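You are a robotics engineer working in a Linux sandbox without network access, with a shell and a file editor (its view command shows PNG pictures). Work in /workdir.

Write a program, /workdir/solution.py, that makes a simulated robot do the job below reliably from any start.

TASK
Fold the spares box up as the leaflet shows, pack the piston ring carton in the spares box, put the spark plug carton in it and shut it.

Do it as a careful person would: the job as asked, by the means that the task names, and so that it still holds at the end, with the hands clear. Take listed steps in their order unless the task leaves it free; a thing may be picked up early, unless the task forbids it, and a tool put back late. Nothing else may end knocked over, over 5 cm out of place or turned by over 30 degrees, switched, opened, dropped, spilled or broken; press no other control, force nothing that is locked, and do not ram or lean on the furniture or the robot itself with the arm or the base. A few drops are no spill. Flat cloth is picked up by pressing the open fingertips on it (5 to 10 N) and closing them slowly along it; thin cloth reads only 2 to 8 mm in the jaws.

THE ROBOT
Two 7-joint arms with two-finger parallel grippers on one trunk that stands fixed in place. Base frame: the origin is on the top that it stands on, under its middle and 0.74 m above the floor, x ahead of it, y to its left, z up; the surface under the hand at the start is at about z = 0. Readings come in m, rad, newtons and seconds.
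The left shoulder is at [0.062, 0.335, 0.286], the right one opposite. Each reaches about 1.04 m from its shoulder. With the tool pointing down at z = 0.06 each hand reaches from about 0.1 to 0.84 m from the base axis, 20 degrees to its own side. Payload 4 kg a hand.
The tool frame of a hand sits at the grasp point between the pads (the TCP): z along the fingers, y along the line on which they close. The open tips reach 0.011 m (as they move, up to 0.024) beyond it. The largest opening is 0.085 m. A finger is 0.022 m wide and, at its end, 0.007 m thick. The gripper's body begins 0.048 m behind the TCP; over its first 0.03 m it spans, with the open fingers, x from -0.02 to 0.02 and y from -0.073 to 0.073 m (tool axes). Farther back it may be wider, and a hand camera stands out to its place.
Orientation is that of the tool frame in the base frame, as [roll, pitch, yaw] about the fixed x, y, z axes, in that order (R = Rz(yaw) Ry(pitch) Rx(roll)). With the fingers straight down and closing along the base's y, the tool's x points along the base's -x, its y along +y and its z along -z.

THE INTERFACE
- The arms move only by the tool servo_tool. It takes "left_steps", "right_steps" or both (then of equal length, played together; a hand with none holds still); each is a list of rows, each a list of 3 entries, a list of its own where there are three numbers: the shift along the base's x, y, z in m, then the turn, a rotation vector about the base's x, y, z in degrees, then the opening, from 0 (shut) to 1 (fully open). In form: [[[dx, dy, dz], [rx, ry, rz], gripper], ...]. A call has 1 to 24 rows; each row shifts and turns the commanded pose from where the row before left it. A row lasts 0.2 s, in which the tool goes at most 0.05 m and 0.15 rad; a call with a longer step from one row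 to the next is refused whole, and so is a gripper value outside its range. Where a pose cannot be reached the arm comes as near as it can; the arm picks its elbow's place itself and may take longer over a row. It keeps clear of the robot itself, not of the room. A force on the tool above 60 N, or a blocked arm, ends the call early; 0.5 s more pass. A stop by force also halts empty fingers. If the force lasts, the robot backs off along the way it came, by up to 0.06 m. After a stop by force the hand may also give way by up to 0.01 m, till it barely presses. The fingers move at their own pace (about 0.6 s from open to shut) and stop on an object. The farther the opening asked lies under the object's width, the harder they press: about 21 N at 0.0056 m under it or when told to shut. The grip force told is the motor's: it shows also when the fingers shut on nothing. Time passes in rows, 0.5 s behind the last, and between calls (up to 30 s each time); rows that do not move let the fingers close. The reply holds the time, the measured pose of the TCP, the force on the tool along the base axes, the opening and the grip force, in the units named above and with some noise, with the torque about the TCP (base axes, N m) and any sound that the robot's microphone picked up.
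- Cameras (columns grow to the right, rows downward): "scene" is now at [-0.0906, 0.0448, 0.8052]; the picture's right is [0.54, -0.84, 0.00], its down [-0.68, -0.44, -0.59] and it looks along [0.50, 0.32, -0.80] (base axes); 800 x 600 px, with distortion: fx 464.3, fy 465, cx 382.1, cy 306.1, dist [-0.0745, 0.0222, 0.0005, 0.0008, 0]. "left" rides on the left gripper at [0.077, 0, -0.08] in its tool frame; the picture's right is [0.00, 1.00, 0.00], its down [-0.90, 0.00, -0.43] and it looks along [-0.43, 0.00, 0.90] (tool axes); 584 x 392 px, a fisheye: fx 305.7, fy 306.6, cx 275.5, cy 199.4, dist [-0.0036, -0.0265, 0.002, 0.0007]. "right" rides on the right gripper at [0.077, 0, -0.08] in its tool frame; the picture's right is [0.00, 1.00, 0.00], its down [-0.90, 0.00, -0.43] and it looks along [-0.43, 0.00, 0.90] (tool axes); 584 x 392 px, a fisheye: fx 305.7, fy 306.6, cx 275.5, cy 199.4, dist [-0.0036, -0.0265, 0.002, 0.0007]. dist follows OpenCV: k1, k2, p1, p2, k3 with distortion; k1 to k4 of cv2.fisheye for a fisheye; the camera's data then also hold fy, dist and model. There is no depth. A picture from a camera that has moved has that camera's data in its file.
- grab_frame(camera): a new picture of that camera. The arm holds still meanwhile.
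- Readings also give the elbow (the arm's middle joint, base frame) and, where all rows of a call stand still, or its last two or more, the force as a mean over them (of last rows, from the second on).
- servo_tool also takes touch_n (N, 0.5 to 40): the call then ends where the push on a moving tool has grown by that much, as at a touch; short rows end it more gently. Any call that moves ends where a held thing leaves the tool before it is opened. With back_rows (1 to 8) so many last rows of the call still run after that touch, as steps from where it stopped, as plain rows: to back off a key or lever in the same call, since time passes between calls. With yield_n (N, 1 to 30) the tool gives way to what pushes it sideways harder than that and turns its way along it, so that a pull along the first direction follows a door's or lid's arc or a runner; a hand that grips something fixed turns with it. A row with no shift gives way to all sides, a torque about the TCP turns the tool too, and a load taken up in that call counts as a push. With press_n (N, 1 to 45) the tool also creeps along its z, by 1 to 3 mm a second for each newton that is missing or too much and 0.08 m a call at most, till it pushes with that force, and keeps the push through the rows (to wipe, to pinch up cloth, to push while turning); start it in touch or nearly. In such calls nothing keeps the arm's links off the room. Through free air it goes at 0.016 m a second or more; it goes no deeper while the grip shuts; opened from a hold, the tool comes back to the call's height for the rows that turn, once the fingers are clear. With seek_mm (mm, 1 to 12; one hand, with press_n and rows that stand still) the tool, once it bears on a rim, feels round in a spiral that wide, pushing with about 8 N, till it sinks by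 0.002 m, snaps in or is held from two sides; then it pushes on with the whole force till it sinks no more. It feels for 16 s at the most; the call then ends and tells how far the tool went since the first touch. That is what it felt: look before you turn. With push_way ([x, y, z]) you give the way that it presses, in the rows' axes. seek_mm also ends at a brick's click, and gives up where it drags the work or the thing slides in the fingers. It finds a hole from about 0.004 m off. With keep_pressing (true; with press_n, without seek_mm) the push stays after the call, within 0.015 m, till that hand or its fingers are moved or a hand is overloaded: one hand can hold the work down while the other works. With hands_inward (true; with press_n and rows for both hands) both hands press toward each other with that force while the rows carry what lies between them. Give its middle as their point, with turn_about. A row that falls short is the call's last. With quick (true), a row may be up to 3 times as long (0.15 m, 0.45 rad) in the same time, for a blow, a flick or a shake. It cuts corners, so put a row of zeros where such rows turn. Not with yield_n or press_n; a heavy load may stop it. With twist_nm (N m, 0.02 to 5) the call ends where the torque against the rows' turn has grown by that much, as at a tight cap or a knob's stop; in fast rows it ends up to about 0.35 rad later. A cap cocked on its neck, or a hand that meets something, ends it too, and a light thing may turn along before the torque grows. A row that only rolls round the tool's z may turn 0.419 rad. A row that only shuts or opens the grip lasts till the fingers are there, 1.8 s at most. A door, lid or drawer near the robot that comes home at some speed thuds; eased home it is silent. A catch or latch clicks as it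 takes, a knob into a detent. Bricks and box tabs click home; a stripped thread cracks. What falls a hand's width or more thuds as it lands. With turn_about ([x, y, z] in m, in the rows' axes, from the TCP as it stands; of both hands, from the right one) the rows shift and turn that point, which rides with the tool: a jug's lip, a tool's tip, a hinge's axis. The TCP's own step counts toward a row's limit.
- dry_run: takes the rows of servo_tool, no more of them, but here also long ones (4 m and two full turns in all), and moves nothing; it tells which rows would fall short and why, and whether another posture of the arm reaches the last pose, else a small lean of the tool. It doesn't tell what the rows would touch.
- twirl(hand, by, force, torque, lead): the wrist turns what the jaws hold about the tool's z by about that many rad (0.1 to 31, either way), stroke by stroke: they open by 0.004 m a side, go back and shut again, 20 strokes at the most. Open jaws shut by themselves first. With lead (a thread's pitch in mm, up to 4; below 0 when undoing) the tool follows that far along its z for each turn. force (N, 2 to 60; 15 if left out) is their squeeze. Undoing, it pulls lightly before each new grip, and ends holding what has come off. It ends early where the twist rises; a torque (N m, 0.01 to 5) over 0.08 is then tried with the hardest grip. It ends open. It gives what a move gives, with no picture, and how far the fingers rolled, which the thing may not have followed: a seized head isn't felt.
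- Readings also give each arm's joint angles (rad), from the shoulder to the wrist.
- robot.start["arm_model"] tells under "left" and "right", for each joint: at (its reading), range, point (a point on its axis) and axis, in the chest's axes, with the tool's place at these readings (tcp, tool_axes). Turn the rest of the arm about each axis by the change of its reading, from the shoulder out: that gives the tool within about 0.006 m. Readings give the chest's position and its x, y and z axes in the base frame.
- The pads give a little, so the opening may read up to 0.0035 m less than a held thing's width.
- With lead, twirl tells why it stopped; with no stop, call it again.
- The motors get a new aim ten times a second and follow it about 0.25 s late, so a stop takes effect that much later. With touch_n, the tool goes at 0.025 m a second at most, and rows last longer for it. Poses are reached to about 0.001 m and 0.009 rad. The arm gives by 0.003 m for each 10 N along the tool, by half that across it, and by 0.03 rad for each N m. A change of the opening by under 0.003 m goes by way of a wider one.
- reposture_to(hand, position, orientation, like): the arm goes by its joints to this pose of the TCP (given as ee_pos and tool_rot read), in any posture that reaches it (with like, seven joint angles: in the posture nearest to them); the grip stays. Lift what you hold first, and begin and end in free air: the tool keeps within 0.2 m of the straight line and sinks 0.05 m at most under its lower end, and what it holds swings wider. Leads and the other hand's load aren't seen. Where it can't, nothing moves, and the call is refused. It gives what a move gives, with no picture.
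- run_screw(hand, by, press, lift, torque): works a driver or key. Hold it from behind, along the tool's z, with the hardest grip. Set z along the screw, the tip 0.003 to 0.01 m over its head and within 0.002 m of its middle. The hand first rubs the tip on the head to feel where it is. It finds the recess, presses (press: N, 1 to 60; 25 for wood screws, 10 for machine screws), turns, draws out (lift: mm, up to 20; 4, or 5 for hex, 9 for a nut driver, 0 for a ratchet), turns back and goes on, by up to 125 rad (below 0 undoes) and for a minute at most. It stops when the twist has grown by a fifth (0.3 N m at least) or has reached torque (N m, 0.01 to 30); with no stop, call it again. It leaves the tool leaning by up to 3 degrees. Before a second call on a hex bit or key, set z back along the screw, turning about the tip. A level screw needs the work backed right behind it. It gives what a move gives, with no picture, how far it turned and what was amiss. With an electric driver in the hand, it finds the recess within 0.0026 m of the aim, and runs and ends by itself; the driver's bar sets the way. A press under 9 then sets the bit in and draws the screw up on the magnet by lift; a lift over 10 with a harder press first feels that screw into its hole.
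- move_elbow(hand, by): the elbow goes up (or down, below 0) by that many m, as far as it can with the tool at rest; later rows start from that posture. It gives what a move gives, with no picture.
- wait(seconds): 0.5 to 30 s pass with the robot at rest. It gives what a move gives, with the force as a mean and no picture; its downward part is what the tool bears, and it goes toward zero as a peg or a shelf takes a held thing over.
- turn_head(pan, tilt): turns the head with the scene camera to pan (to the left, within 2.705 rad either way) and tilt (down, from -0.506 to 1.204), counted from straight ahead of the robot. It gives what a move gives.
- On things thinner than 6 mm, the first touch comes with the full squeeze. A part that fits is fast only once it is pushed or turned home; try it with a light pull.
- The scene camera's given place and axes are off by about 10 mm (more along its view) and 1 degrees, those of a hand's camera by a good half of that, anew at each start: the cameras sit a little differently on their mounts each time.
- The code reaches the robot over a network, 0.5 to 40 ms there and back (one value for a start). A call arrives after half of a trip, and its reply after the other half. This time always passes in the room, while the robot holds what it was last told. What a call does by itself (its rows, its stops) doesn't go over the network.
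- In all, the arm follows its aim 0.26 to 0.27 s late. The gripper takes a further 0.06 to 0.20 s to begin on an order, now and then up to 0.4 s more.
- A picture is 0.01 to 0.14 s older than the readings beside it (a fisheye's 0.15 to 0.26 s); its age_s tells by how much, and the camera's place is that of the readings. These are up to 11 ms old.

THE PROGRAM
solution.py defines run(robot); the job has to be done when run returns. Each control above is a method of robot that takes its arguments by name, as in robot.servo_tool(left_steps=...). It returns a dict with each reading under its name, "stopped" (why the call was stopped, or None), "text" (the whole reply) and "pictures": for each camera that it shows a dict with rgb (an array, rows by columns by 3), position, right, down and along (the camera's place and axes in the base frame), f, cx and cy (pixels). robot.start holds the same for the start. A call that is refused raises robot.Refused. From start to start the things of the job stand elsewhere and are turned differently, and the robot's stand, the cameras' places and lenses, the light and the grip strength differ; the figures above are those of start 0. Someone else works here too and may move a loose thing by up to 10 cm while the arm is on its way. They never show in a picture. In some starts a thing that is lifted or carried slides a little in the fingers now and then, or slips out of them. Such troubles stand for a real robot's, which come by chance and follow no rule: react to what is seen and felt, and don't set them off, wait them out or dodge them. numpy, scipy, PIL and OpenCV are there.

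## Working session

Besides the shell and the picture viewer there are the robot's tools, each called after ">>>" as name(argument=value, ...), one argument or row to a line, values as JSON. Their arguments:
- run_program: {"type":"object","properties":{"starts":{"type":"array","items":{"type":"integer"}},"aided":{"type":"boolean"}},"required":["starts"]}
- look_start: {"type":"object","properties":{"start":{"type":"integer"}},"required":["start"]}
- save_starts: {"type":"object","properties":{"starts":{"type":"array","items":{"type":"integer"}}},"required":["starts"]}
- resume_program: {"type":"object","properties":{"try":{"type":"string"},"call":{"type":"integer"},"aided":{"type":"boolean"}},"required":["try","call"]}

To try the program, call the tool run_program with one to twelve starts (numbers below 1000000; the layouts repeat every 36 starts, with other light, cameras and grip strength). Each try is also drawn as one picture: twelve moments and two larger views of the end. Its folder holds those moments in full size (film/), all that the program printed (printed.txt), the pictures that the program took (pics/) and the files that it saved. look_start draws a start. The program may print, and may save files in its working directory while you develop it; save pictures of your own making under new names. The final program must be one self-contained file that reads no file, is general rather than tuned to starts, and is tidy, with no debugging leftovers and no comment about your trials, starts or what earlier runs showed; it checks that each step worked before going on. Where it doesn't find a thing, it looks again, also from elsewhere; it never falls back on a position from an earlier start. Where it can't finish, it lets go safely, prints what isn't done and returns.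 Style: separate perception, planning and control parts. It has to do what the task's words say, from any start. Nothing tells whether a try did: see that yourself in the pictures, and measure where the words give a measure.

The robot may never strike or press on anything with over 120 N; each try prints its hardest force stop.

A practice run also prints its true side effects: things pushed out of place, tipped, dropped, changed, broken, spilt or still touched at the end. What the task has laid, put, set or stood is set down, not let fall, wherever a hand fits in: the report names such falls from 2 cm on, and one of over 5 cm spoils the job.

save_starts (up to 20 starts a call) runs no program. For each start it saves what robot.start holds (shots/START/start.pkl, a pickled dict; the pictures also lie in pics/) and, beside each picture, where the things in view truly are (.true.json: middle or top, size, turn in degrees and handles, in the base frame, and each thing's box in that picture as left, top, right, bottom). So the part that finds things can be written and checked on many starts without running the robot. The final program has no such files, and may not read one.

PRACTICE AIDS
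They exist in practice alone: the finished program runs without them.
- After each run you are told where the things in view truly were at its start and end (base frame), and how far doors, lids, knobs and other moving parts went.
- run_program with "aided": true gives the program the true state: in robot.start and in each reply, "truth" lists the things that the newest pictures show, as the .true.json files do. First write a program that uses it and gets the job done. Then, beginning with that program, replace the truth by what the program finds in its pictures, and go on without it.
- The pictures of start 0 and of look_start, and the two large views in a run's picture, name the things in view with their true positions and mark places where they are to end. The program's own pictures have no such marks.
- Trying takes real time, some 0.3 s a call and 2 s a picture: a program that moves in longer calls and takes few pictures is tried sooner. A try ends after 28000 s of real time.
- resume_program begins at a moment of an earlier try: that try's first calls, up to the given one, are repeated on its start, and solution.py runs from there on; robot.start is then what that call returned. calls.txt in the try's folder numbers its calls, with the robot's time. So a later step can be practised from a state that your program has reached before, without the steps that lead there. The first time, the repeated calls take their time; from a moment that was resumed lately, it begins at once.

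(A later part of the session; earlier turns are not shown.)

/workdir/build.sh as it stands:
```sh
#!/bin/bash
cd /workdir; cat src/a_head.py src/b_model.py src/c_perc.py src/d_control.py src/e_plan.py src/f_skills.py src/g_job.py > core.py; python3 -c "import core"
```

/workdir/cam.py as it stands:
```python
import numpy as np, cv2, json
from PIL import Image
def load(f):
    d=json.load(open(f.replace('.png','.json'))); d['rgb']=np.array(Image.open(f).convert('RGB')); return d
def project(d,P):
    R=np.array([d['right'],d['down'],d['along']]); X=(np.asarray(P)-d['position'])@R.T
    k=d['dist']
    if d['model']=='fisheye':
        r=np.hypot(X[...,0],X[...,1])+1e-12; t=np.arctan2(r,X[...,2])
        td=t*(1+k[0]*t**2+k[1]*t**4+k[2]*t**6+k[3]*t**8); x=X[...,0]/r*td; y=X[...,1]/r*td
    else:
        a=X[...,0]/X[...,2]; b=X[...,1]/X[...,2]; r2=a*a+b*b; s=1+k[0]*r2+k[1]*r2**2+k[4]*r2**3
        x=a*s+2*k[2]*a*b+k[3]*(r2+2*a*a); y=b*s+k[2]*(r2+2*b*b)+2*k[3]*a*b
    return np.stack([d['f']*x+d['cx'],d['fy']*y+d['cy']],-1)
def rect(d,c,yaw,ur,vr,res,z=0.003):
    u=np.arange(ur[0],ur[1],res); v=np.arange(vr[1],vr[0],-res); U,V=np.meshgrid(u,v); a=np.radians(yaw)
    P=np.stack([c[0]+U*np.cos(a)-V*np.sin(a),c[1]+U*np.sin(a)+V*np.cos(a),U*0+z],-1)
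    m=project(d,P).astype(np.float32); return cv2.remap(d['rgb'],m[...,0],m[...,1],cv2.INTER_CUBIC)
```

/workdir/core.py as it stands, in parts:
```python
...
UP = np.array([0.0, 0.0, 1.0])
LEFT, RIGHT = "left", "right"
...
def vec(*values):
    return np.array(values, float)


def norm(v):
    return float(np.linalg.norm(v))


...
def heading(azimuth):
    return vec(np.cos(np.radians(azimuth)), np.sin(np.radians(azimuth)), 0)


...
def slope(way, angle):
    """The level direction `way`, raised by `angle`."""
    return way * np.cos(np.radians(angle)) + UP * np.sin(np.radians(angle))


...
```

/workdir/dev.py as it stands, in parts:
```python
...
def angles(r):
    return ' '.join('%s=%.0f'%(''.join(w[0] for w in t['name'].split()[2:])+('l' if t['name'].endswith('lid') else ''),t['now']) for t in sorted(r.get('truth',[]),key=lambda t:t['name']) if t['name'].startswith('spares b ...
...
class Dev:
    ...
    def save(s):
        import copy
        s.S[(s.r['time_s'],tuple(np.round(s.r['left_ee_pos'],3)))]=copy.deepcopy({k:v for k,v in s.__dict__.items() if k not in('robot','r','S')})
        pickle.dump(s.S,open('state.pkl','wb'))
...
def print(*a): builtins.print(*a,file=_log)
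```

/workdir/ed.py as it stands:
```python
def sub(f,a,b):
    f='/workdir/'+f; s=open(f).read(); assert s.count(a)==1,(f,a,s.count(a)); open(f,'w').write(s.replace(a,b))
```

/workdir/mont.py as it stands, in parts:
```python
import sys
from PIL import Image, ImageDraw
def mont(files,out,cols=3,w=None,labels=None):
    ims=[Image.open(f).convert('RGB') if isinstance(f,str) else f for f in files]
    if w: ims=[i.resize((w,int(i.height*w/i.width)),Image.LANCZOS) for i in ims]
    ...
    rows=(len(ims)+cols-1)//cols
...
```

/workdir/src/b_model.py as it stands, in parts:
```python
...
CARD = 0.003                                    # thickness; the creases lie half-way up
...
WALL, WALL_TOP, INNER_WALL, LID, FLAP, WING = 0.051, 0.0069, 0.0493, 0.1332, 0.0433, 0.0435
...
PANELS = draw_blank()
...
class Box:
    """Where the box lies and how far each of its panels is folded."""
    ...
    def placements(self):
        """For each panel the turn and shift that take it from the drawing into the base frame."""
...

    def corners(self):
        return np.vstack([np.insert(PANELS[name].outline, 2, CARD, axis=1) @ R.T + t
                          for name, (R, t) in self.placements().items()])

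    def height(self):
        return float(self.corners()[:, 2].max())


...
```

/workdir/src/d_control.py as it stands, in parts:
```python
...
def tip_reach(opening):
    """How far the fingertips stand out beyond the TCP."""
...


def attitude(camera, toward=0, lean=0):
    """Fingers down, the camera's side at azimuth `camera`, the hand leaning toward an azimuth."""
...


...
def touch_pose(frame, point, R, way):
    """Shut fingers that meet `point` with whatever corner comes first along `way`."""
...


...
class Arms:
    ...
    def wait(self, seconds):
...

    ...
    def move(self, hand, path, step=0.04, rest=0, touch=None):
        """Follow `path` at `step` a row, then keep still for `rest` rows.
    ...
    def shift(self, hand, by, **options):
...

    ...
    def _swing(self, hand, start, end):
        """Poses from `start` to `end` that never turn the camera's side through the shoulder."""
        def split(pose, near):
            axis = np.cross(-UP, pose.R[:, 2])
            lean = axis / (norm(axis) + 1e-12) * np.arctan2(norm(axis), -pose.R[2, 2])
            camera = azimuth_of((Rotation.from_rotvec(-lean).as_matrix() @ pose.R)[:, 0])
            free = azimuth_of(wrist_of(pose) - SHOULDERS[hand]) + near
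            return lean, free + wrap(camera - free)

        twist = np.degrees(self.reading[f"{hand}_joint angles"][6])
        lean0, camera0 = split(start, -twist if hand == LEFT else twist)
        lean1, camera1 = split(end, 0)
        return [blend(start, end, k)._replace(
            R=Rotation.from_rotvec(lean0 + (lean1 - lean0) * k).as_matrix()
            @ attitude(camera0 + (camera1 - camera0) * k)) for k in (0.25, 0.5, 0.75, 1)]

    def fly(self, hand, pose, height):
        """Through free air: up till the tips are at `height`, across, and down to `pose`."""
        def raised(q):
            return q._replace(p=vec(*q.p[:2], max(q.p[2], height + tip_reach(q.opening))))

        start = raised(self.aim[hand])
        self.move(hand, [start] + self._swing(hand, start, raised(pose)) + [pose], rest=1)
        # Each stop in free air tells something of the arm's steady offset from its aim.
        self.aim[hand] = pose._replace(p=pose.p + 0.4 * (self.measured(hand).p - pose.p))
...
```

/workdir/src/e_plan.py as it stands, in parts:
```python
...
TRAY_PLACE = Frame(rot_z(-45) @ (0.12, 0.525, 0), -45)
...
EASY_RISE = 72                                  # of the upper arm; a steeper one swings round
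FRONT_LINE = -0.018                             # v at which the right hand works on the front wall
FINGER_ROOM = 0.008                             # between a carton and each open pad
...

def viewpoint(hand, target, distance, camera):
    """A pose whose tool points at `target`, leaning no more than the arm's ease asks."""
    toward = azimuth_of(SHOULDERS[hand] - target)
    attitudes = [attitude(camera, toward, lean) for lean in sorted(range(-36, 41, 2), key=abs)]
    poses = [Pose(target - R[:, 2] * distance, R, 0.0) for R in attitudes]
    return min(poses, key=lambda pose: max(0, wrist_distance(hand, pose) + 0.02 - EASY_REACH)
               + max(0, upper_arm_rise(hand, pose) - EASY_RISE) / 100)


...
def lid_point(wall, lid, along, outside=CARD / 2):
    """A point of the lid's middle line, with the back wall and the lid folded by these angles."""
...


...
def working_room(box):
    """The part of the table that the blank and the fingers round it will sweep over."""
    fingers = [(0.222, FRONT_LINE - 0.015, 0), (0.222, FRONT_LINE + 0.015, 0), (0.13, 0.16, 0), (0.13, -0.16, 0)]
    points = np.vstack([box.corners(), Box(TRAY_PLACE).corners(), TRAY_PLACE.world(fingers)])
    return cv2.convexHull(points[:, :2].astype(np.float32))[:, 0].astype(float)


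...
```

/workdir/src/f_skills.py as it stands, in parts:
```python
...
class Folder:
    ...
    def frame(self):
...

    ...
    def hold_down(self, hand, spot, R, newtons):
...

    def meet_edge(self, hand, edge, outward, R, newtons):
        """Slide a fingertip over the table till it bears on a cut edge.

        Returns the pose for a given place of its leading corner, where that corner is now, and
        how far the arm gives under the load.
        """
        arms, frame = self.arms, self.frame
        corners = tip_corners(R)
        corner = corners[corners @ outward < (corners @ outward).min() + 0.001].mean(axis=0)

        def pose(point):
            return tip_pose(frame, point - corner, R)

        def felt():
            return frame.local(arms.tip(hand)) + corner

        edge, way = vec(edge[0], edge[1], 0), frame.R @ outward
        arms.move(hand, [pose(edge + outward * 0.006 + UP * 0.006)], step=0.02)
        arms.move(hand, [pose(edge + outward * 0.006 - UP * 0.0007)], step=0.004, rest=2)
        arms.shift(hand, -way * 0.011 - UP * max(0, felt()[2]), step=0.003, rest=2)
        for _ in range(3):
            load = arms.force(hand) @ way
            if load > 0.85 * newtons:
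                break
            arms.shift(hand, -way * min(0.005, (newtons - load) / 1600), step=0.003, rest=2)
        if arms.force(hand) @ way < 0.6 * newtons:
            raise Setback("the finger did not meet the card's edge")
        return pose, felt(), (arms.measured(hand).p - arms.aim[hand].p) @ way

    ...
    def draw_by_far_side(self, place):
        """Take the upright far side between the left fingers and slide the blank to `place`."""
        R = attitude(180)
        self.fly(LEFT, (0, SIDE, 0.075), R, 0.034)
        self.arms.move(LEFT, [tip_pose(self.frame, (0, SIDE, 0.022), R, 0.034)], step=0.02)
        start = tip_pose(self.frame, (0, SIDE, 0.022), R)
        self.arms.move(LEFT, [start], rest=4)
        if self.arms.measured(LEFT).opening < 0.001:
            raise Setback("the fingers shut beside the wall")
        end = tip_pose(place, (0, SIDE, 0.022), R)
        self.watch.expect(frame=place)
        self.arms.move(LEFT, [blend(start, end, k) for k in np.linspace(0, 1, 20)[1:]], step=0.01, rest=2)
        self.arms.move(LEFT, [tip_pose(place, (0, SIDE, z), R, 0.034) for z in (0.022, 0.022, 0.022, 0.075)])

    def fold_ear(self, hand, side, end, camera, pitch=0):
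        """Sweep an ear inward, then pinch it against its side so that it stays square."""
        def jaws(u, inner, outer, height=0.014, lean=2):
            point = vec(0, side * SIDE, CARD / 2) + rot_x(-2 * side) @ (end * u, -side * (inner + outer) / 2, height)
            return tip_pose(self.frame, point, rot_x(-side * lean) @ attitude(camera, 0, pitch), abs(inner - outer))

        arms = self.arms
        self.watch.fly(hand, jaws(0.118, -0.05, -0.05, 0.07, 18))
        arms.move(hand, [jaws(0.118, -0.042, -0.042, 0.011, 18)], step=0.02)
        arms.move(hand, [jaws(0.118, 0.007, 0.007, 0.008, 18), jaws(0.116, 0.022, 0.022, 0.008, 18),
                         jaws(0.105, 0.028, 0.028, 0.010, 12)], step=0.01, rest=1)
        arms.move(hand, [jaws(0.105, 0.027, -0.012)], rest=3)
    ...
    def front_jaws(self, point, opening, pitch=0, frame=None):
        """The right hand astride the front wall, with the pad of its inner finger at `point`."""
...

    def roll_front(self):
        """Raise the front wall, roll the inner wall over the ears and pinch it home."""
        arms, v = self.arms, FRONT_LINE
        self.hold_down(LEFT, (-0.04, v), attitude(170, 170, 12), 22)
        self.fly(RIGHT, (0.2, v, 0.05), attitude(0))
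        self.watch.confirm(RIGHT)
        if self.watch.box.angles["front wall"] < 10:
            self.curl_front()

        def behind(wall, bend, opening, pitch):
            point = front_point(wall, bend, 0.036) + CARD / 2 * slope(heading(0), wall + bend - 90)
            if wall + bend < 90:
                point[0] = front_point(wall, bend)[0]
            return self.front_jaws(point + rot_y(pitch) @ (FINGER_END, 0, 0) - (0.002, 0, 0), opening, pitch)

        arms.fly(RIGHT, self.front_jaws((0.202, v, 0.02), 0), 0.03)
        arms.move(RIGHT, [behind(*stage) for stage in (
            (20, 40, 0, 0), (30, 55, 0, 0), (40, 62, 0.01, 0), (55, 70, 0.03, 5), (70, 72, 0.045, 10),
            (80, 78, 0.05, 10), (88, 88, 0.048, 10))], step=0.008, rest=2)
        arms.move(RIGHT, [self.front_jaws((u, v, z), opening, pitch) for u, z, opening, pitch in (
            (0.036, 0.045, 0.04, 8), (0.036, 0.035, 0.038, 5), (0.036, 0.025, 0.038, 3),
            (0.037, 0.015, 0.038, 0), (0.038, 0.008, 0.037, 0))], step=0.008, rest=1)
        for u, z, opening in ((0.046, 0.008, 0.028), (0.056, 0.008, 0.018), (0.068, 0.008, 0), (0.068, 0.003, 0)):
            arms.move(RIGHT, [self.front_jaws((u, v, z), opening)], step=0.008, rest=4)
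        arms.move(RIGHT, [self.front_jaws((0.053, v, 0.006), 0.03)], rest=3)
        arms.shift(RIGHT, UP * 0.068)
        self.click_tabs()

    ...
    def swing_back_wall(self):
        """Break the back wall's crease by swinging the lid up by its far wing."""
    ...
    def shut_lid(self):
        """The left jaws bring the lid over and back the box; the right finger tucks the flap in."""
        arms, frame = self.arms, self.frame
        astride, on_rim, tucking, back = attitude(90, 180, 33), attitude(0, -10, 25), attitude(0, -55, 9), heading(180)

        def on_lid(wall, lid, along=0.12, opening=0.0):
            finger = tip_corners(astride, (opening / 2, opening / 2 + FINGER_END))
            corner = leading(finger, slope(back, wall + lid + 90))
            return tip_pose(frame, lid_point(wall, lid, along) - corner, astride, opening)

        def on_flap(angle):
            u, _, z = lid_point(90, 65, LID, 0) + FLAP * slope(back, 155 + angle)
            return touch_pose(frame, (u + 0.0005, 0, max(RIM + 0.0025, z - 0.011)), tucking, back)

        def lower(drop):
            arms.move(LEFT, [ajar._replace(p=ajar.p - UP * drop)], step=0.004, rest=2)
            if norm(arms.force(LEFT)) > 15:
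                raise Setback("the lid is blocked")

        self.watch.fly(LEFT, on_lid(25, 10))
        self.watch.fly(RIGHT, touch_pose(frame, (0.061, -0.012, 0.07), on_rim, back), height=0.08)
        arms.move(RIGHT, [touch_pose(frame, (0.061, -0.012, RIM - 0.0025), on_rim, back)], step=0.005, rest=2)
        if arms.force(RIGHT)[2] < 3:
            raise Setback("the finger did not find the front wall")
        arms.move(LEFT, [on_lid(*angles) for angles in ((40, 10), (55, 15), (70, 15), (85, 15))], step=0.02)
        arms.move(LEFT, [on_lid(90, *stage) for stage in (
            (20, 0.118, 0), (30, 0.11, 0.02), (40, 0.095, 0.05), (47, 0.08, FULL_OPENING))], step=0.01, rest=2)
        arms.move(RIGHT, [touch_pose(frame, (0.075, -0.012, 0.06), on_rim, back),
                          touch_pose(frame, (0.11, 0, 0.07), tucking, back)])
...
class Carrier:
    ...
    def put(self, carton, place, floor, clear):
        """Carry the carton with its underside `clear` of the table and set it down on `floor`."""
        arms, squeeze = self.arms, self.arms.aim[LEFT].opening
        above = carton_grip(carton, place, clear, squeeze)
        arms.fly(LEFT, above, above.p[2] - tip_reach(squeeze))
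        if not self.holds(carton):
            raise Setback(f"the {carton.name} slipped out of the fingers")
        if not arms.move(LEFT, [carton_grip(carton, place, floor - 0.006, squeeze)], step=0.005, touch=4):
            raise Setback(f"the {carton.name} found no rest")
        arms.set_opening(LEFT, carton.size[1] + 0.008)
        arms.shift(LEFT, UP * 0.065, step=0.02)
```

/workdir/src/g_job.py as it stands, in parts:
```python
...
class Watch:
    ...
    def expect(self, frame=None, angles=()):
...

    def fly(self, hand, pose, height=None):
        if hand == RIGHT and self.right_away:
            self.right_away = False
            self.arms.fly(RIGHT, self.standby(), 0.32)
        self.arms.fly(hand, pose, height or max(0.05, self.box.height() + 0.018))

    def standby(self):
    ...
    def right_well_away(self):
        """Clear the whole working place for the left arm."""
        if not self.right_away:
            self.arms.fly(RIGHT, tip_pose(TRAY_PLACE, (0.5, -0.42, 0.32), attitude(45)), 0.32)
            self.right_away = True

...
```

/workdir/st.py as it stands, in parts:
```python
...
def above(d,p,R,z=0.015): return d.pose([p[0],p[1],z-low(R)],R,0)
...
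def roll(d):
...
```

```bash
cd /workdir && for s in 1 3 13 21; do echo "# $s"; grep -A22 "== flap" runs/045_start$s/log.txt | grep -E "swing_back_wall l|fly l|raise_lid" | cut -d' ' -f4- | cut -c1-100 | sed -n '4,11p'; done; python3 - <<'E'
import pickle,glob,numpy as np
from PIL import Image
from mont import mont
from cam import rect
ims=[];L=[]
for s in (9,13,21,1):
    for f in sorted(glob.glob(f'runs/045_start{s}/v*_left.pkl')):
        d=pickle.load(open(f,'rb'))
        if d['stage']=='far wing' and 'confirm' in d['stack']: ims.append(Image.fromarray(d['pic']['rgb'])); L.append(f)
mont(ims,'v/a.png',2,None,L)
E
cat > solution.py <<'E'
import numpy as np
from PIL import Image
def run(robot):
    for c in ('right','left'):
        Image.fromarray(robot.grab_frame(camera=c)['pictures'][c]['rgb']).save(f'x_{c}.png')
E
```

```text
# 1
l(-174,84,74) F(1,1,-2) w3 lid=-4 nbe=87 
l(-171,86,123) w26 bw=17 
l(-280,1.4,16) fl=66 
l(-36,-0.2,158) bw=90 lid=24 fl=57 
r(29,-13,7.0) F(0,-0,17) 
l(-220,-0.5,104) lid=10 nbe=90 
l(-249,-0.5,105) bw=45 
l(2.0,-0.6,221) 
# 3
l(-176,83,73) F(2,2,-1) w3 
l(-169,82,122) w26 bw=16 
l(-280,0.2,13) fl=69 
l(-36,0.2,160) bw=90 lid=23 fl=56 
r(28,-13,7.2) F(0,-0,17) 
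l(-219,0.7,105) lid=10 
l(-248,0.7,106) bw=45 
l(0.8,0.8,222) 
# 13
l(-175,84,72) F(-2,3,-0) w3 
l(-170,83,121) w26 bw=16 
l(-280,1.0,12) fl=68 
l(-36,0.6,161) bw=90 lid=23 fl=56 
r(28,-13,7.0) F(-0,-1,16) 
l(-219,0.2,106) lid=10 
l(-249,0.2,106) bw=45 
l(0.9,0.3,222) 
# 21
l(-174,82,75) F(1,1,-1) w3 
l(-170,82,126) w26 bw=15 
l(-279,0.1,13) lid=-2 fl=72 
l(-37,0.4,160) box(3,0,0d) bw=90 lid=22 fl=58 
r(30,-13,7.0) F(2,-1,17) box(3,0,0d) 
l(-219,-0.7,105) box(3,0,0d) lid=9 
l(-247,2.5,107) box(3,0,0d) bw=45 
l(0.3,0.4,223) box(2,-0,0d) 
```

View /workdir/v/a.png

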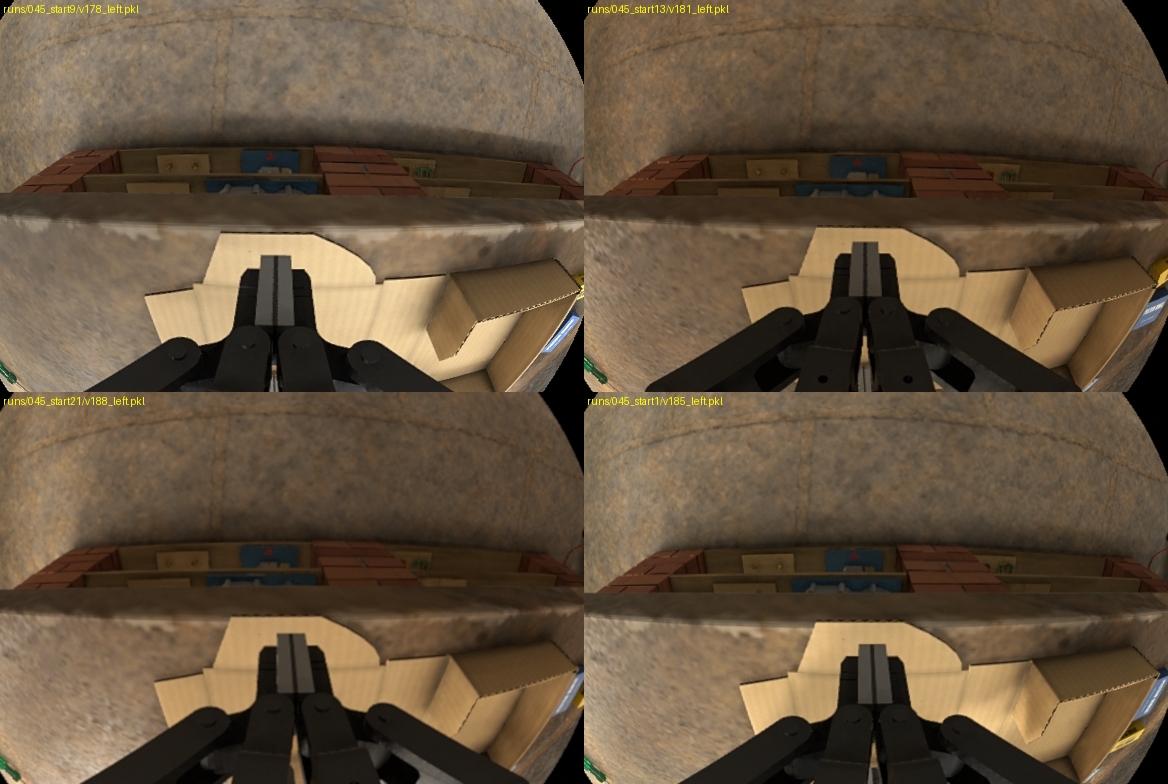

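>>> resume_program(
  try="runs/045_start22",
  call=146,
  aided=true,
)

```text
start 22: the program ran to its end; ended at 305 s after 2 calls; force stops 0; side effects: spares box is still touched; spares box inner is still touched; picture: runs/046_start22/film.png
truly, at the start (base frame, m): spares box middle [0.327, 0.364, 0.002], turned 31.0 degrees; piston ring carton middle [0.451, 0.102, 0.009], turned 69.0 degrees; spares box inside top [0.326, 0.365, 0.003], turned 31.0 degrees; spark plug carton middle [0.545, 0.046, 0.011], turned 9.0 degrees; bottle cap middle [0.587, -0.615, 0.194], turned 135.0 degrees; solvent bottle middle [0.587, -0.615, 0.099], turned 135.0 degrees; spares box right back ear middle [0.373, 0.504, 0.002], turned to 0.0 degrees (shut 90.0, open 0.0); spares box right lid wing middle [0.315, 0.581, 0.002], turned to 0.0 degrees (shut 90.0, open 0.0); spares box right side middle [0.423, 0.421, 0.002], turned to -0.0 degrees (shut 90.0, open 0.0); wash pan middle [0.75, -0.453, 0.051], turned 135.0 degrees; spares box back wall middle [0.277, 0.447, 0.002], turned to -0.0 degrees (shut 90.0, open 0.0); spares box lid middle [0.23, 0.526, 0.002], turned to -0.0 degrees (shut 90.0, open 0.0); spares box right front ear middle [0.473, 0.338, 0.002], turned to -0.0 degrees (shut 90.0, open 0.0); spares box lid flap middle [0.185, 0.601, 0.002], turned to 0.0 degrees (shut 90.0, open 0.0); spares box front wall middle [0.377, 0.28, 0.002], turned to -0.0 degrees (shut 90.0, open 0.0); spares box left lid wing middle [0.141, 0.477, 0.002], turned to 0.0 degrees (shut 90.0, open 0.0)
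truly, at the end (base frame, m): spares box middle [0.458, 0.286, 0.001], turned 45.0 degrees; piston ring carton middle [0.647, 0.094, 0.009], turned -135.0 degrees; spares box inside top [0.456, 0.287, 0.003], turned 45.0 degrees; spark plug carton middle [0.545, 0.046, 0.011], turned 9.0 degrees; spares box inner wall middle [0.489, 0.255, 0.069], turned to 10.8 degrees (shut 90.0, open 0.0); spares box wall top middle [0.506, 0.238, 0.055], turned to 49.5 degrees (shut 90.0, open 0.0); spares box left back ear middle [0.367, 0.292, 0.029], turned to 89.6 degrees (shut 90.0, open 0.0); spares box front wall middle [0.508, 0.236, 0.027], turned to 90.6 degrees (shut 90.0, open 0.0); spares box back wall middle [0.389, 0.355, 0.001], turned to 0.2 degrees (shut 90.0, open 0.0); spares box left front ear middle [0.463, 0.197, 0.029], turned to 92.4 degrees (shut 90.0, open 0.0); spares box right back ear middle [0.451, 0.377, 0.029], turned to 89.1 degrees (shut 90.0, open 0.0); spares box left side middle [0.395, 0.224, 0.027], turned to 86.1 degrees (shut 90.0, open 0.0); spares box right front ear middle [0.547, 0.281, 0.029], turned to 92.4 degrees (shut 90.0, open 0.0); spares box right side middle [0.52, 0.349, 0.027], turned to 86.0 degrees (shut 90.0, open 0.0); spares box lid middle [0.324, 0.42, 0.002], turned to -0.1 degrees (shut 90.0, open 0.0); spares box left lid wing middle [0.25, 0.35, 0.002], turned to 0.1 degrees (shut 90.0, open 0.0)
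truly, parts that move: spares box right back ear turns from 90 (shut) to 0 (open) degrees: 0 at the start, -23.4 to 166.5 on the way, 89.1 at the end; spares box right lid wing turns from 90 (shut) to 0 (open) degrees: 0 at the start, 0 to 0 on the way, 0 at the end; spares box right side turns from 90 (shut) to 0 (open) degrees: -0 at the start, -0 to 144.6 on the way, 86 at the end; spares box back wall turns from 90 (shut) to 0 (open) degrees: -0 at the start, -0.4 to 0.2 on the way, 0.2 at the end; spares box lid turns from 90 (shut) to 0 (open) degrees: -0 at the start, -0.1 to 0.2 on the way, -0.1 at the end; spares box right front ear turns from 90 (shut) to 0 (open) degrees: -0 at the start, -23.4 to 166 on the way, 92.4 at the end; spares box lid flap turns from 90 (shut) to 0 (open) degrees: 0 at the start, 0 to 0 on the way, 0 at the end; spares box front wall turns from 90 (shut) to 0 (open) degrees: -0 at the start, -0.1 to 90.6 on the way, 90.6 at the end
```

```bash
cd /workdir && python3 mont.py v/a.png 2 0 runs/046_start22/x_right.png runs/046_start22/x_left.png
```

```text
(no output)
```

View /workdir/v/a.png

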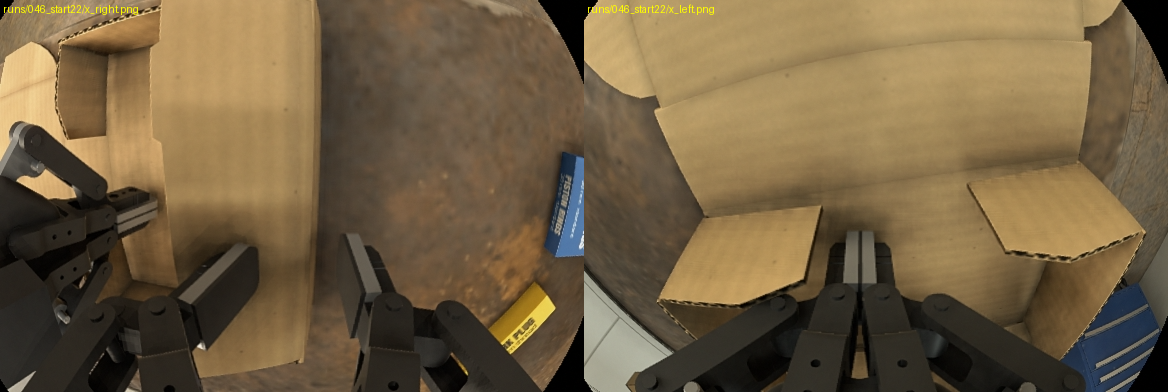

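```bash
cd /workdir && python3 - <<'E'
import glob,numpy as np
np.set_printoptions(precision=2,suppress=True,linewidth=200)
for f in sorted(glob.glob('runs/045*/q.txt')):
    Q=[];S=[]
    for l in open(f):
        w=l.split(); Q.append([float(x) for x in w[-15:-8]+w[-7:]]); S.append(' '.join(w[1:-16]))
    Q=np.array(Q); print(f[9:16],'L',Q[:,:7].min(0),Q[:,:7].max(0)); print('        R',Q[:,7:].min(0),Q[:,7:].max(0))
E
head -9 runs/045_start31/q.txt; grep -i elbow runs/045_start31/log.txt | cut -c1-250; tail -12 runs/045_start31/log.txt | head -0; grep -B6 FAILED runs/045_start31/log.txt | cut -c1-220
```

```text
start1/ L [-0.6   0.24 -0.58  0.81 -1.98  0.15 -2.3 ] [0.72 1.08 0.84 2.48 0.46 1.45 1.3 ]
        R [ 0.33  0.34  0.31  0.5  -0.92  0.33 -1.6 ] [ 1.61  1.28  0.79  1.74 -0.19  1.53  0.7 ]
start13 L [-0.56  0.23 -0.67  0.8  -2.03  0.15 -2.65] [0.7  1.11 0.8  2.52 0.65 1.47 1.31]
        R [ 0.01  0.34 -0.12  0.51 -0.61  0.28 -1.71] [1.4  1.25 0.33 1.72 0.18 1.49 0.17]
start21 L [-0.61  0.29 -0.91  0.02 -0.94  0.13 -2.35] [0.62 1.27 0.69 2.46 0.55 1.88 0.57]
        R [ 0.04  0.33 -0.06  0.55 -0.57  0.2  -1.84] [1.43 1.24 0.36 1.74 0.16 1.48 0.16]
start22 L [-0.43  0.32 -0.69  0.81 -0.87  0.23 -2.38] [0.41 1.09 0.48 2.29 0.69 1.49 0.89]
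        R [ 0.03  0.34 -0.05  0.5  -0.44  0.27 -1.7 ] [1.41 1.25 0.37 1.72 0.15 1.49 0.13]
start3/ L [-0.79  0.23 -0.42  0.82 -1.97  0.21 -2.35] [0.86 1.12 1.07 2.52 0.42 1.55 1.26]
        R [ 0.33  0.29  0.01  0.54 -0.9   0.35 -1.59] [ 1.6   1.26  0.81  1.75 -0.17  1.52  0.8 ]
start30 L [-0.86  0.32 -0.55  0.45 -1.2   0.17 -2.52] [0.81 1.26 0.97 2.47 0.26 1.52 1.12]
        R [ 0.24  0.29  0.19  0.5  -0.84  0.18 -1.89] [ 1.54  1.27  0.74  1.74 -0.15  1.52  0.72]
start31 L [-0.08  0.29 -0.33  0.82 -0.49  0.56 -2.76] [0.64 1.   1.33 1.86 0.23 1.44 0.41]
        R [ 0.01  0.34  0.12  1.32 -0.09  1.48 -0.45] [ 0.04  0.35  0.26  1.32 -0.04  1.48  0.11]
start9/ L [-0.18  0.1  -0.04  0.81 -1.33  0.29 -2.71] [0.55 1.15 0.97 2.47 0.03 1.57 0.49]
        R [ 0.01  0.34 -0.23  0.52 -0.57  0.34 -1.72] [1.4  1.25 0.33 1.73 0.2  1.48 0.15]
1 survey l 0.64 0.50 1.33 1.60 -0.49 1.43 -2.41 r 0.04 0.35 0.26 1.32 -0.09 1.48 -0.45
2 survey l 0.64 0.50 1.33 1.60 -0.49 1.43 -2.41 r 0.01 0.34 0.12 1.32 -0.04 1.48 0.11
3 survey l 0.20 0.29 0.56 1.59 -0.16 1.31 -2.76 r 0.01 0.34 0.12 1.32 -0.04 1.48 0.11
4 survey l 0.20 0.29 0.56 1.59 -0.16 1.31 -2.76 r 0.01 0.34 0.12 1.32 -0.04 1.48 0.11
5 survey l 0.11 0.36 0.29 1.78 -0.07 1.39 -1.70 r 0.01 0.34 0.12 1.32 -0.04 1.48 0.11
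7 survey l -0.05 0.36 0.07 1.78 -0.02 1.39 -0.72 r 0.01 0.34 0.12 1.32 -0.04 1.48 0.11
9 survey l -0.08 0.38 -0.33 1.83 0.12 1.17 0.41 r 0.01 0.34 0.12 1.32 -0.04 1.48 0.11
11 park l 0.10 0.59 -0.33 1.30 0.19 1.28 0.36 r 0.01 0.34 0.12 1.32 -0.04 1.48 0.11
13 park l 0.29 0.84 -0.29 0.82 0.22 1.44 0.28 r 0.01 0.34 0.12 1.32 -0.04 1.48 0.11
3 10s survey/raise_elbow left hand out of reach, approached as far as the arm can: row 1
4 11s survey/raise_elbow right hand out of reach, approached as far as the arm can: row 1
16 0s pick/confirm_carton v016_left.pkl
17 31s clear_working_room/pick l(241,-56,69) w66 
18 32s clear_working_room/pick l(241,-55,8.1) w66 
19 34s pick/set_opening l(241,-55,4.9) w49 
20 38s put/fly l(407,64,38) w38 
   moved piston ring carton [0.451 0.121 0.009] [0.639 0.105 0.009] 39.0 tilt 0
FAILED park Traceback (most recent call last):
```

```bash
cd /workdir
python3 - <<'E'
from ed import sub
sub('src/f_skills.py','''        arms.shift(hand, -way * 0.011 - UP * max(0, felt()[2]), step=0.003, rest=2)
''','''        if felt()[2] < -0.0002:                 # beyond the table's edge: slide in just over it
            arms.shift(hand, UP * (0.0003 - felt()[2]), rest=2)
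            arms.shift(hand, -way * 0.007, step=0.003, rest=1)
            arms.shift(hand, -way * 0.004 - UP * 0.001, step=0.003, rest=2)
        else:
            arms.shift(hand, -way * 0.011 - UP * max(0, felt()[2]), step=0.003, rest=2)
''')
sub('src/f_skills.py','''        arms.fly(RIGHT, self.front_jaws((0.202, v, 0.02), 0), 0.03)
        arms.move(RIGHT, [behind(*stage) for stage in (
            (20, 40, 0, 0), (30, 55, 0, 0), (40, 62, 0.01, 0), (55, 70, 0.03, 5), (70, 72, 0.045, 10),
            (80, 78, 0.05, 10), (88, 88, 0.048, 10))], step=0.008, rest=2)
''','''        # The jaws stay shut while they push sideways, as a single fingertip would curl under.
        arms.move(RIGHT, [self.front_jaws((0.202, v, 0.02), 0), self.front_jaws((0.175, v, 0.026), 0)], step=0.02)
        arms.move(RIGHT, [behind(*stage) for stage in (
            (20, 40, 0, 0), (30, 55, 0, 0), (40, 62, 0, 0), (55, 70, 0, 5), (70, 72, 0, 10),
            (80, 78, 0, 10), (88, 88, 0, 10))], step=0.008, rest=2)
        arms.move(RIGHT, [behind(88, 88, opening, 10) for opening in np.linspace(0.004, 0.048, 12)], rest=2)
''')
sub('src/f_skills.py','''        R = attitude(180)

        def behind(wall, lid):
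            if wall + lid >= 85:
                return touch_pose(self.frame, lid_point(wall, lid, 0.118), R, slope(heading(180), wall + lid + 90))
            u, _, z = lid_point(wall, lid, LID, 0)
            point = (u + 0.0005, 0, max(0.003, z - np.interp(wall + lid, (30, 70), (0.022, 0.015))))
            return touch_pose(self.frame, point, R, heading(0))

        arms = self.arms
        if self.watch.box.angles["back wall"] < 10:
            self.swing_back_wall()
            self.watch.expect(angles={"back wall": 17})
            self.fly(LEFT, (-0.28, 0, 0.012), R)
        else:
            self.fly(LEFT, (-0.28, 0, 0.012), R)
            self.hold_down(RIGHT, (0.03, -0.015), attitude(0, -10, 25), 20)
        arms.move(LEFT, [behind(wall, 0) for wall in (8, 14, 20, 25, *range(30, 91, 10))]
                  + [behind(90, lid) for lid in (5, 10, 15, 20, 24)], step=0.02)
        arms.wait(8)
        arms.move(LEFT, [behind(wall, 10) for wall in (90, 75, 60, 45, 35)], step=0.03)
        arms.shift(LEFT, self.frame.R @ (-0.03, 0, 0))
''','''        R = attitude(180, 172, 35)

        def behind(wall, lid):
            """Wedge the finger under the lid's end, then bring it down toward the back wall."""
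            if wall + lid < 55:
                point = lid_point(wall, lid, LID) + 0.02 * slope(heading(0), -55)
            else:
                point = lid_point(wall, lid, np.interp(wall + lid, (55, 75), (LID - 0.02, 0.075)))
            return touch_pose(self.frame, (point[0], 0, max(point[2], 0.021)), R, heading(0))

        arms, start = self.arms, touch_pose(self.frame, (-0.28, 0, 0.021), R, heading(0))
        if self.watch.box.angles["back wall"] < 10:
            self.swing_back_wall()
            self.watch.expect(angles={"back wall": 17})
            self.watch.fly(LEFT, start)
        else:
            self.watch.fly(LEFT, start)
            self.hold_down(RIGHT, (0.03, -0.015), attitude(0, -10, 25), 20)
        arms.move(LEFT, [behind(wall, 0) for wall in range(10, 91, 5)]
                  + [behind(90, lid) for lid in (5, 10, 15, 20, 24)], step=0.02)
        arms.wait(8)
        arms.move(LEFT, [behind(wall, 10) for wall in (90, 80, 70, 60, 50, 42, 35)], step=0.03)
        arms.shift(LEFT, self.frame.R @ (-0.04, 0, 0))
''')
sub('src/f_skills.py','attitude(90, 180, 33), attitude(0, -10, 25)','attitude(90, 172, 33), attitude(0, -10, 25)')
sub('src/d_control.py','''            @ attitude(camera0 + (camera1 - camera0) * k)) for k in (0.25, 0.5, 0.75, 1)]

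    def fly(self, hand, pose, height):
        """Through free air: up till the tips are at `height`, across, and down to `pose`."""
        def raised(q):
            return q._replace(p=vec(*q.p[:2], max(q.p[2], height + tip_reach(q.opening))))

        start = raised(self.aim[hand])
        self.move(hand, [start] + self._swing(hand, start, raised(pose)) + [pose], rest=1)
''','''            @ attitude(camera0 + (camera1 - camera0) * k)) for k in np.linspace(0, 1, count + 1)]

    def fly(self, hand, pose, clearance):
        """Through free air: up, across with the tips above `clearance(place)`, and down to `pose`."""
        def raised(q):
            tip = q.p + q.R[:, 2] * tip_reach(q.opening)
            return q._replace(p=q.p + UP * max(0, clearance(tip) - tip[2]))

        across = self._swing(hand, raised(self.aim[hand]), raised(pose))
        self.move(hand, [raised(q) for q in across] + [pose], rest=2)
''')
sub('src/d_control.py','''        lean1, camera1 = split(end, 0)
''','''        lean1, camera1 = split(end, 0)
        count = int(max(norm(end.p - start.p) / 0.035, abs(camera1 - camera0) / 30)) + 1
''')
sub('src/g_job.py','''        self.arms.fly(hand, pose, height or max(0.05, self.box.height() + 0.018))
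''','''        self.arms.fly(hand, pose, clearance_over(self.box))
''')
sub('src/g_job.py','def fly(self, hand, pose, height=None):','def fly(self, hand, pose):')
sub('src/g_job.py','self.arms.fly(RIGHT, self.standby(), 0.32)','self.arms.fly(RIGHT, self.standby(), lambda place: HIGH_WAY)')
sub('src/g_job.py','attitude(45)), 0.32)','attitude(45)), lambda place: HIGH_WAY)')
sub('src/f_skills.py','on_rim, back), height=0.08)','on_rim, back))')
sub('src/f_skills.py','arms.fly(LEFT, above, above.p[2] - tip_reach(squeeze))','arms.fly(LEFT, above, lambda place: above.p[2] - tip_reach(squeeze))')
sub('src/e_plan.py','''def viewpoint(''','''def clearance_over(box):
    """How high the fingertips have to pass, as a function of the place."""
    rim = box.rim_points()

    def clearance(place):
        beyond = np.maximum(np.linalg.norm(rim[:, :2] - place[:2], axis=1) - 0.07, 0)
        return max(0.05, (rim[:, 2] + 0.018 - beyond).max())

    return clearance


def viewpoint(''')
sub('src/e_plan.py','FRONT_LINE =','HIGH_WAY = 0.32                                 # clear of all that stands on the table\nFRONT_LINE =')
sub('src/b_model.py','''    def corners(self):
        return np.vstack([np.insert(PANELS[name].outline, 2, CARD, axis=1) @ R.T + t
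                          for name, (R, t) in self.placements().items()])

    def height(self):
        return float(self.corners()[:, 2].max())
''','''    def rim_points(self):
        """Points all along the outlines of the panels."""
        points = []
        for name, (R, t) in self.placements().items():
            corners = np.insert(PANELS[name].outline, 2, CARD, axis=1) @ R.T + t
            points.extend(np.linspace(corners, np.roll(corners, 1, axis=0), 4, endpoint=False))
        return np.vstack(points)

    def height(self):
        return float(self.rim_points()[:, 2].max())
''')
sub('src/e_plan.py','box.corners(), Box(TRAY_PLACE).corners()','box.rim_points(), Box(TRAY_PLACE).rim_points()')
E
./build.sh
python3 - <<'E'
import pickle,glob,numpy as np
from PIL import Image
from mont import mont
ims=[];L=[]
for f in sorted(glob.glob(f'runs/045_start3/v*.pkl')):
    d=pickle.load(open(f,'rb'))
    if d['stage'] not in('park',): ims.append(Image.fromarray(d['pic']['rgb'])); L.append(f[-14:-4]+' '+d['stage']+' '+d['stack'][-1])
print(len(ims)); mont(ims[:30],'v/a.png',5,380,L)
E
```

```text
28
```

View /workdir/v/a.png

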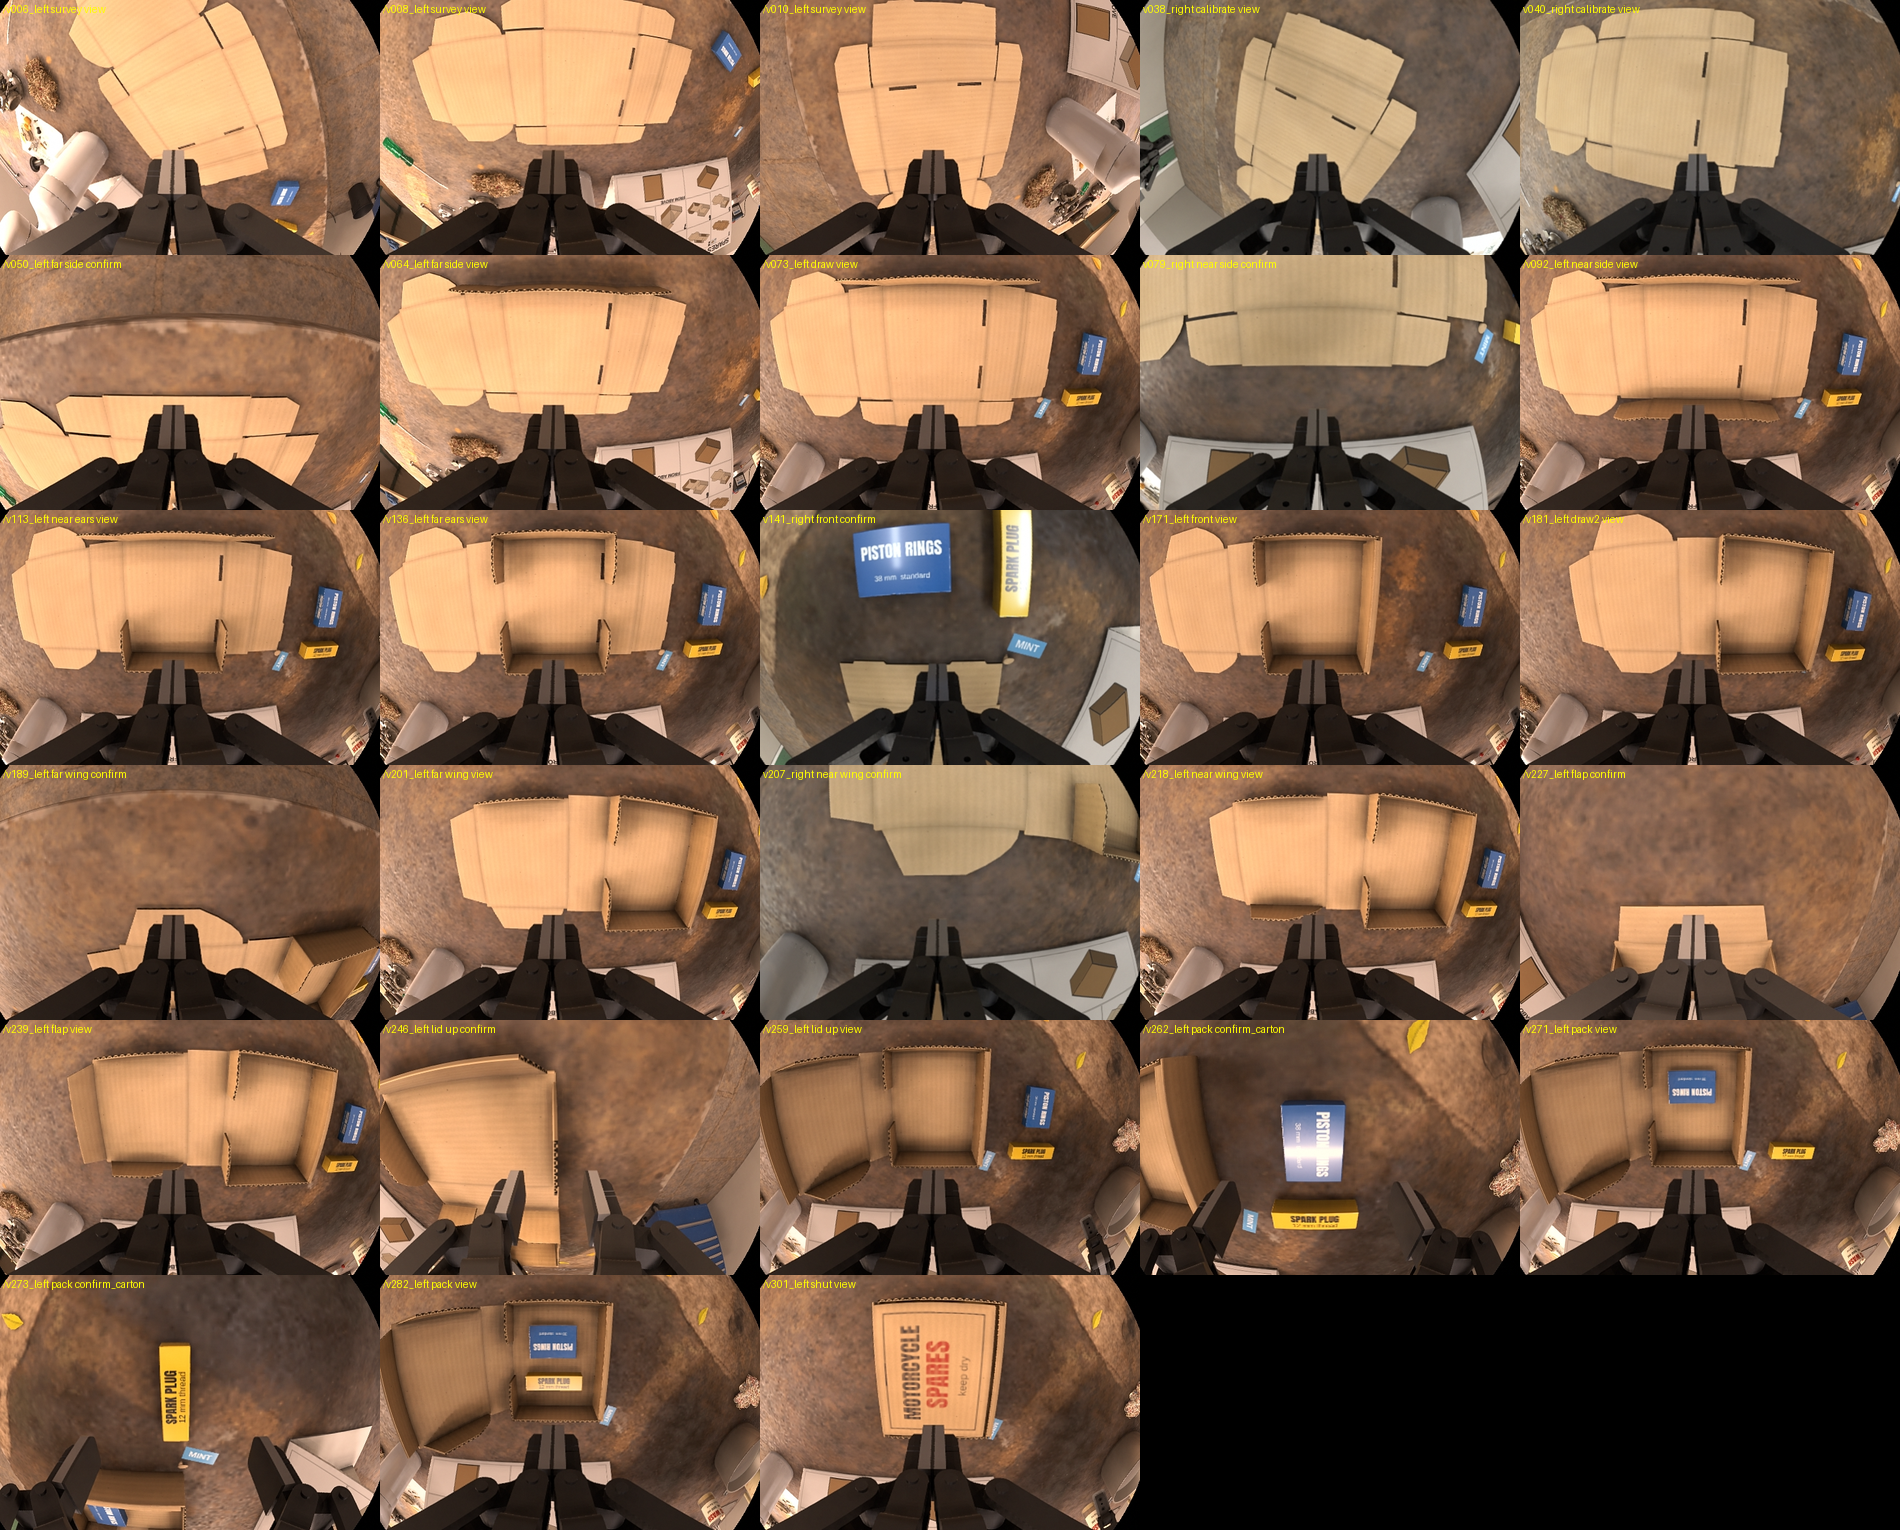

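```bash
cd /workdir && python3 - <<'E'
import pickle,glob,numpy as np
for r in ('044_start3','045_start3'):
  for f in sorted(glob.glob(f'runs/{r}/v*.pkl'))[2:10]:
    d=pickle.load(open(f,'rb')); t=d['T'].get('spark plug carton'); print(f[5:-4],d['stack'][-1],t and (t['centre'],t['yaw']))
print({k:(v if k!='rgb' else v.shape) for k,v in d['pic'].items()})
E
grep -n "moved" runs/045_start3/log.txt | cut -c1-120; sed -n 24,36p runs/045_start3/log.txt | cut -c1-120; python3 mont.py v/a.png 2 0 runs/044_start3/film/1[01]*.png; ls runs/044_start3/film
```

```text
044_start3/v008_left view ([0.619, 0.249, 0.011], -9.0)
044_start3/v010_left view ([0.619, 0.249, 0.011], -9.0)
044_start3/v012_left view ([0.619, 0.249, 0.011], -9.0)
044_start3/v014_left confirm_carton ([0.619, 0.249, 0.011], -9.0)
044_start3/v022_left confirm_carton ([0.619, 0.249, 0.011], -9.0)
044_start3/v024_left confirm_carton ([0.619, 0.249, 0.011], -9.0)
045_start3/v010_left view ([0.619, 0.249, 0.011], -9.0)
045_start3/v012_left view ([0.619, 0.249, 0.011], -9.0)
045_start3/v014_left view ([0.619, 0.249, 0.011], -9.0)
045_start3/v016_left confirm_carton ([0.619, 0.249, 0.011], -9.0)
045_start3/v024_left confirm_carton ([0.619, 0.249, 0.011], -9.0)
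045_start3/v026_left confirm_carton ([0.619, 0.249, 0.011], -9.0)
045_start3/v034_left confirm_carton ([0.591, 0.038, 0.011], -45.0)
045_start3/v038_right view ([0.591, 0.038, 0.011], -45.0)
{'position': array([0.3557, 0.3245, 0.2392]), 'right': array([-0.4169, -0.8306, -0.3691]), 'down': array([-0.862 ,  0.2327,  0.4502]), 'along': array([-0.288 ,  0.5059, -0.8131]), 'f': 305.7, 'cx': 275.5, 'cy': 199.4, 'fy': 306.6, 'dist': array([-0.0036, -0.0265,  0.002 ,  0.0007]), 'model': 'fisheye', 'age_s': 0.184, 'rgb': (392, 584, 3)}
22:   moved piston ring carton [0.519 0.383 0.009] [0.648 0.096 0.044] -135.0 tilt 0
24:   moved piston ring carton [0.648 0.096 0.044] [0.648 0.097 0.009] -135.0 tilt 0
34:   moved spark plug carton [0.619 0.249 0.011] [0.59  0.038 0.046] -45.0 tilt 0
36:   moved spark plug carton [0.59  0.038 0.046] [0.591 0.038 0.011] -45.0 tilt 0
285:   moved piston ring carton [0.649 0.096 0.009] [0.534 0.243 0.077] 136.0 tilt 0
287:   moved piston ring carton [0.534 0.243 0.077] [0.535 0.243 0.012] 136.0 tilt 0
298:   moved spark plug carton [0.591 0.038 0.011] [0.492 0.196 0.079] -44.0 tilt 0
300:   moved spark plug carton [0.492 0.196 0.079] [0.492 0.196 0.014] -44.0 tilt 0
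   moved piston ring carton [0.648 0.096 0.044] [0.648 0.097 0.009] -135.0 tilt 0
22 43s put/set_opening l(566,-8.9,7.4) w58 
23 45s put/shift l(566,-9.9,73) w58 
24 0s clear_working_room/confirm_carton v024_left.pkl
25 48s fly/fly l(435,76,92) w85 
26 0s pick/confirm_carton v026_left.pkl
27 49s clear_working_room/pick l(435,77,70) w40 
28 50s clear_working_room/pick l(435,77,10) w40 
29 52s pick/set_opening l(435,77,8.8) w24 
30 55s put/fly l(567,-91,44) w24 
   moved spark plug carton [0.619 0.249 0.011] [0.59  0.038 0.046] -45.0 tilt 0
31 58s clear_working_room/put l(568,-90,8.9) w24 stopped in row 9 (left hand): the force on the tool changed by as much 
   moved spark plug carton [0.59  0.038 0.046] [0.591 0.038 0.011] -45.0 tilt 0
00_0s.png
01_5s.png
02_11s.png
03_11s.png
04_19s.png
05_25s.png
06_31s.png
07_37s.png
08_42s.png
09_42s.png
10_49s.png
11_50s.png
```

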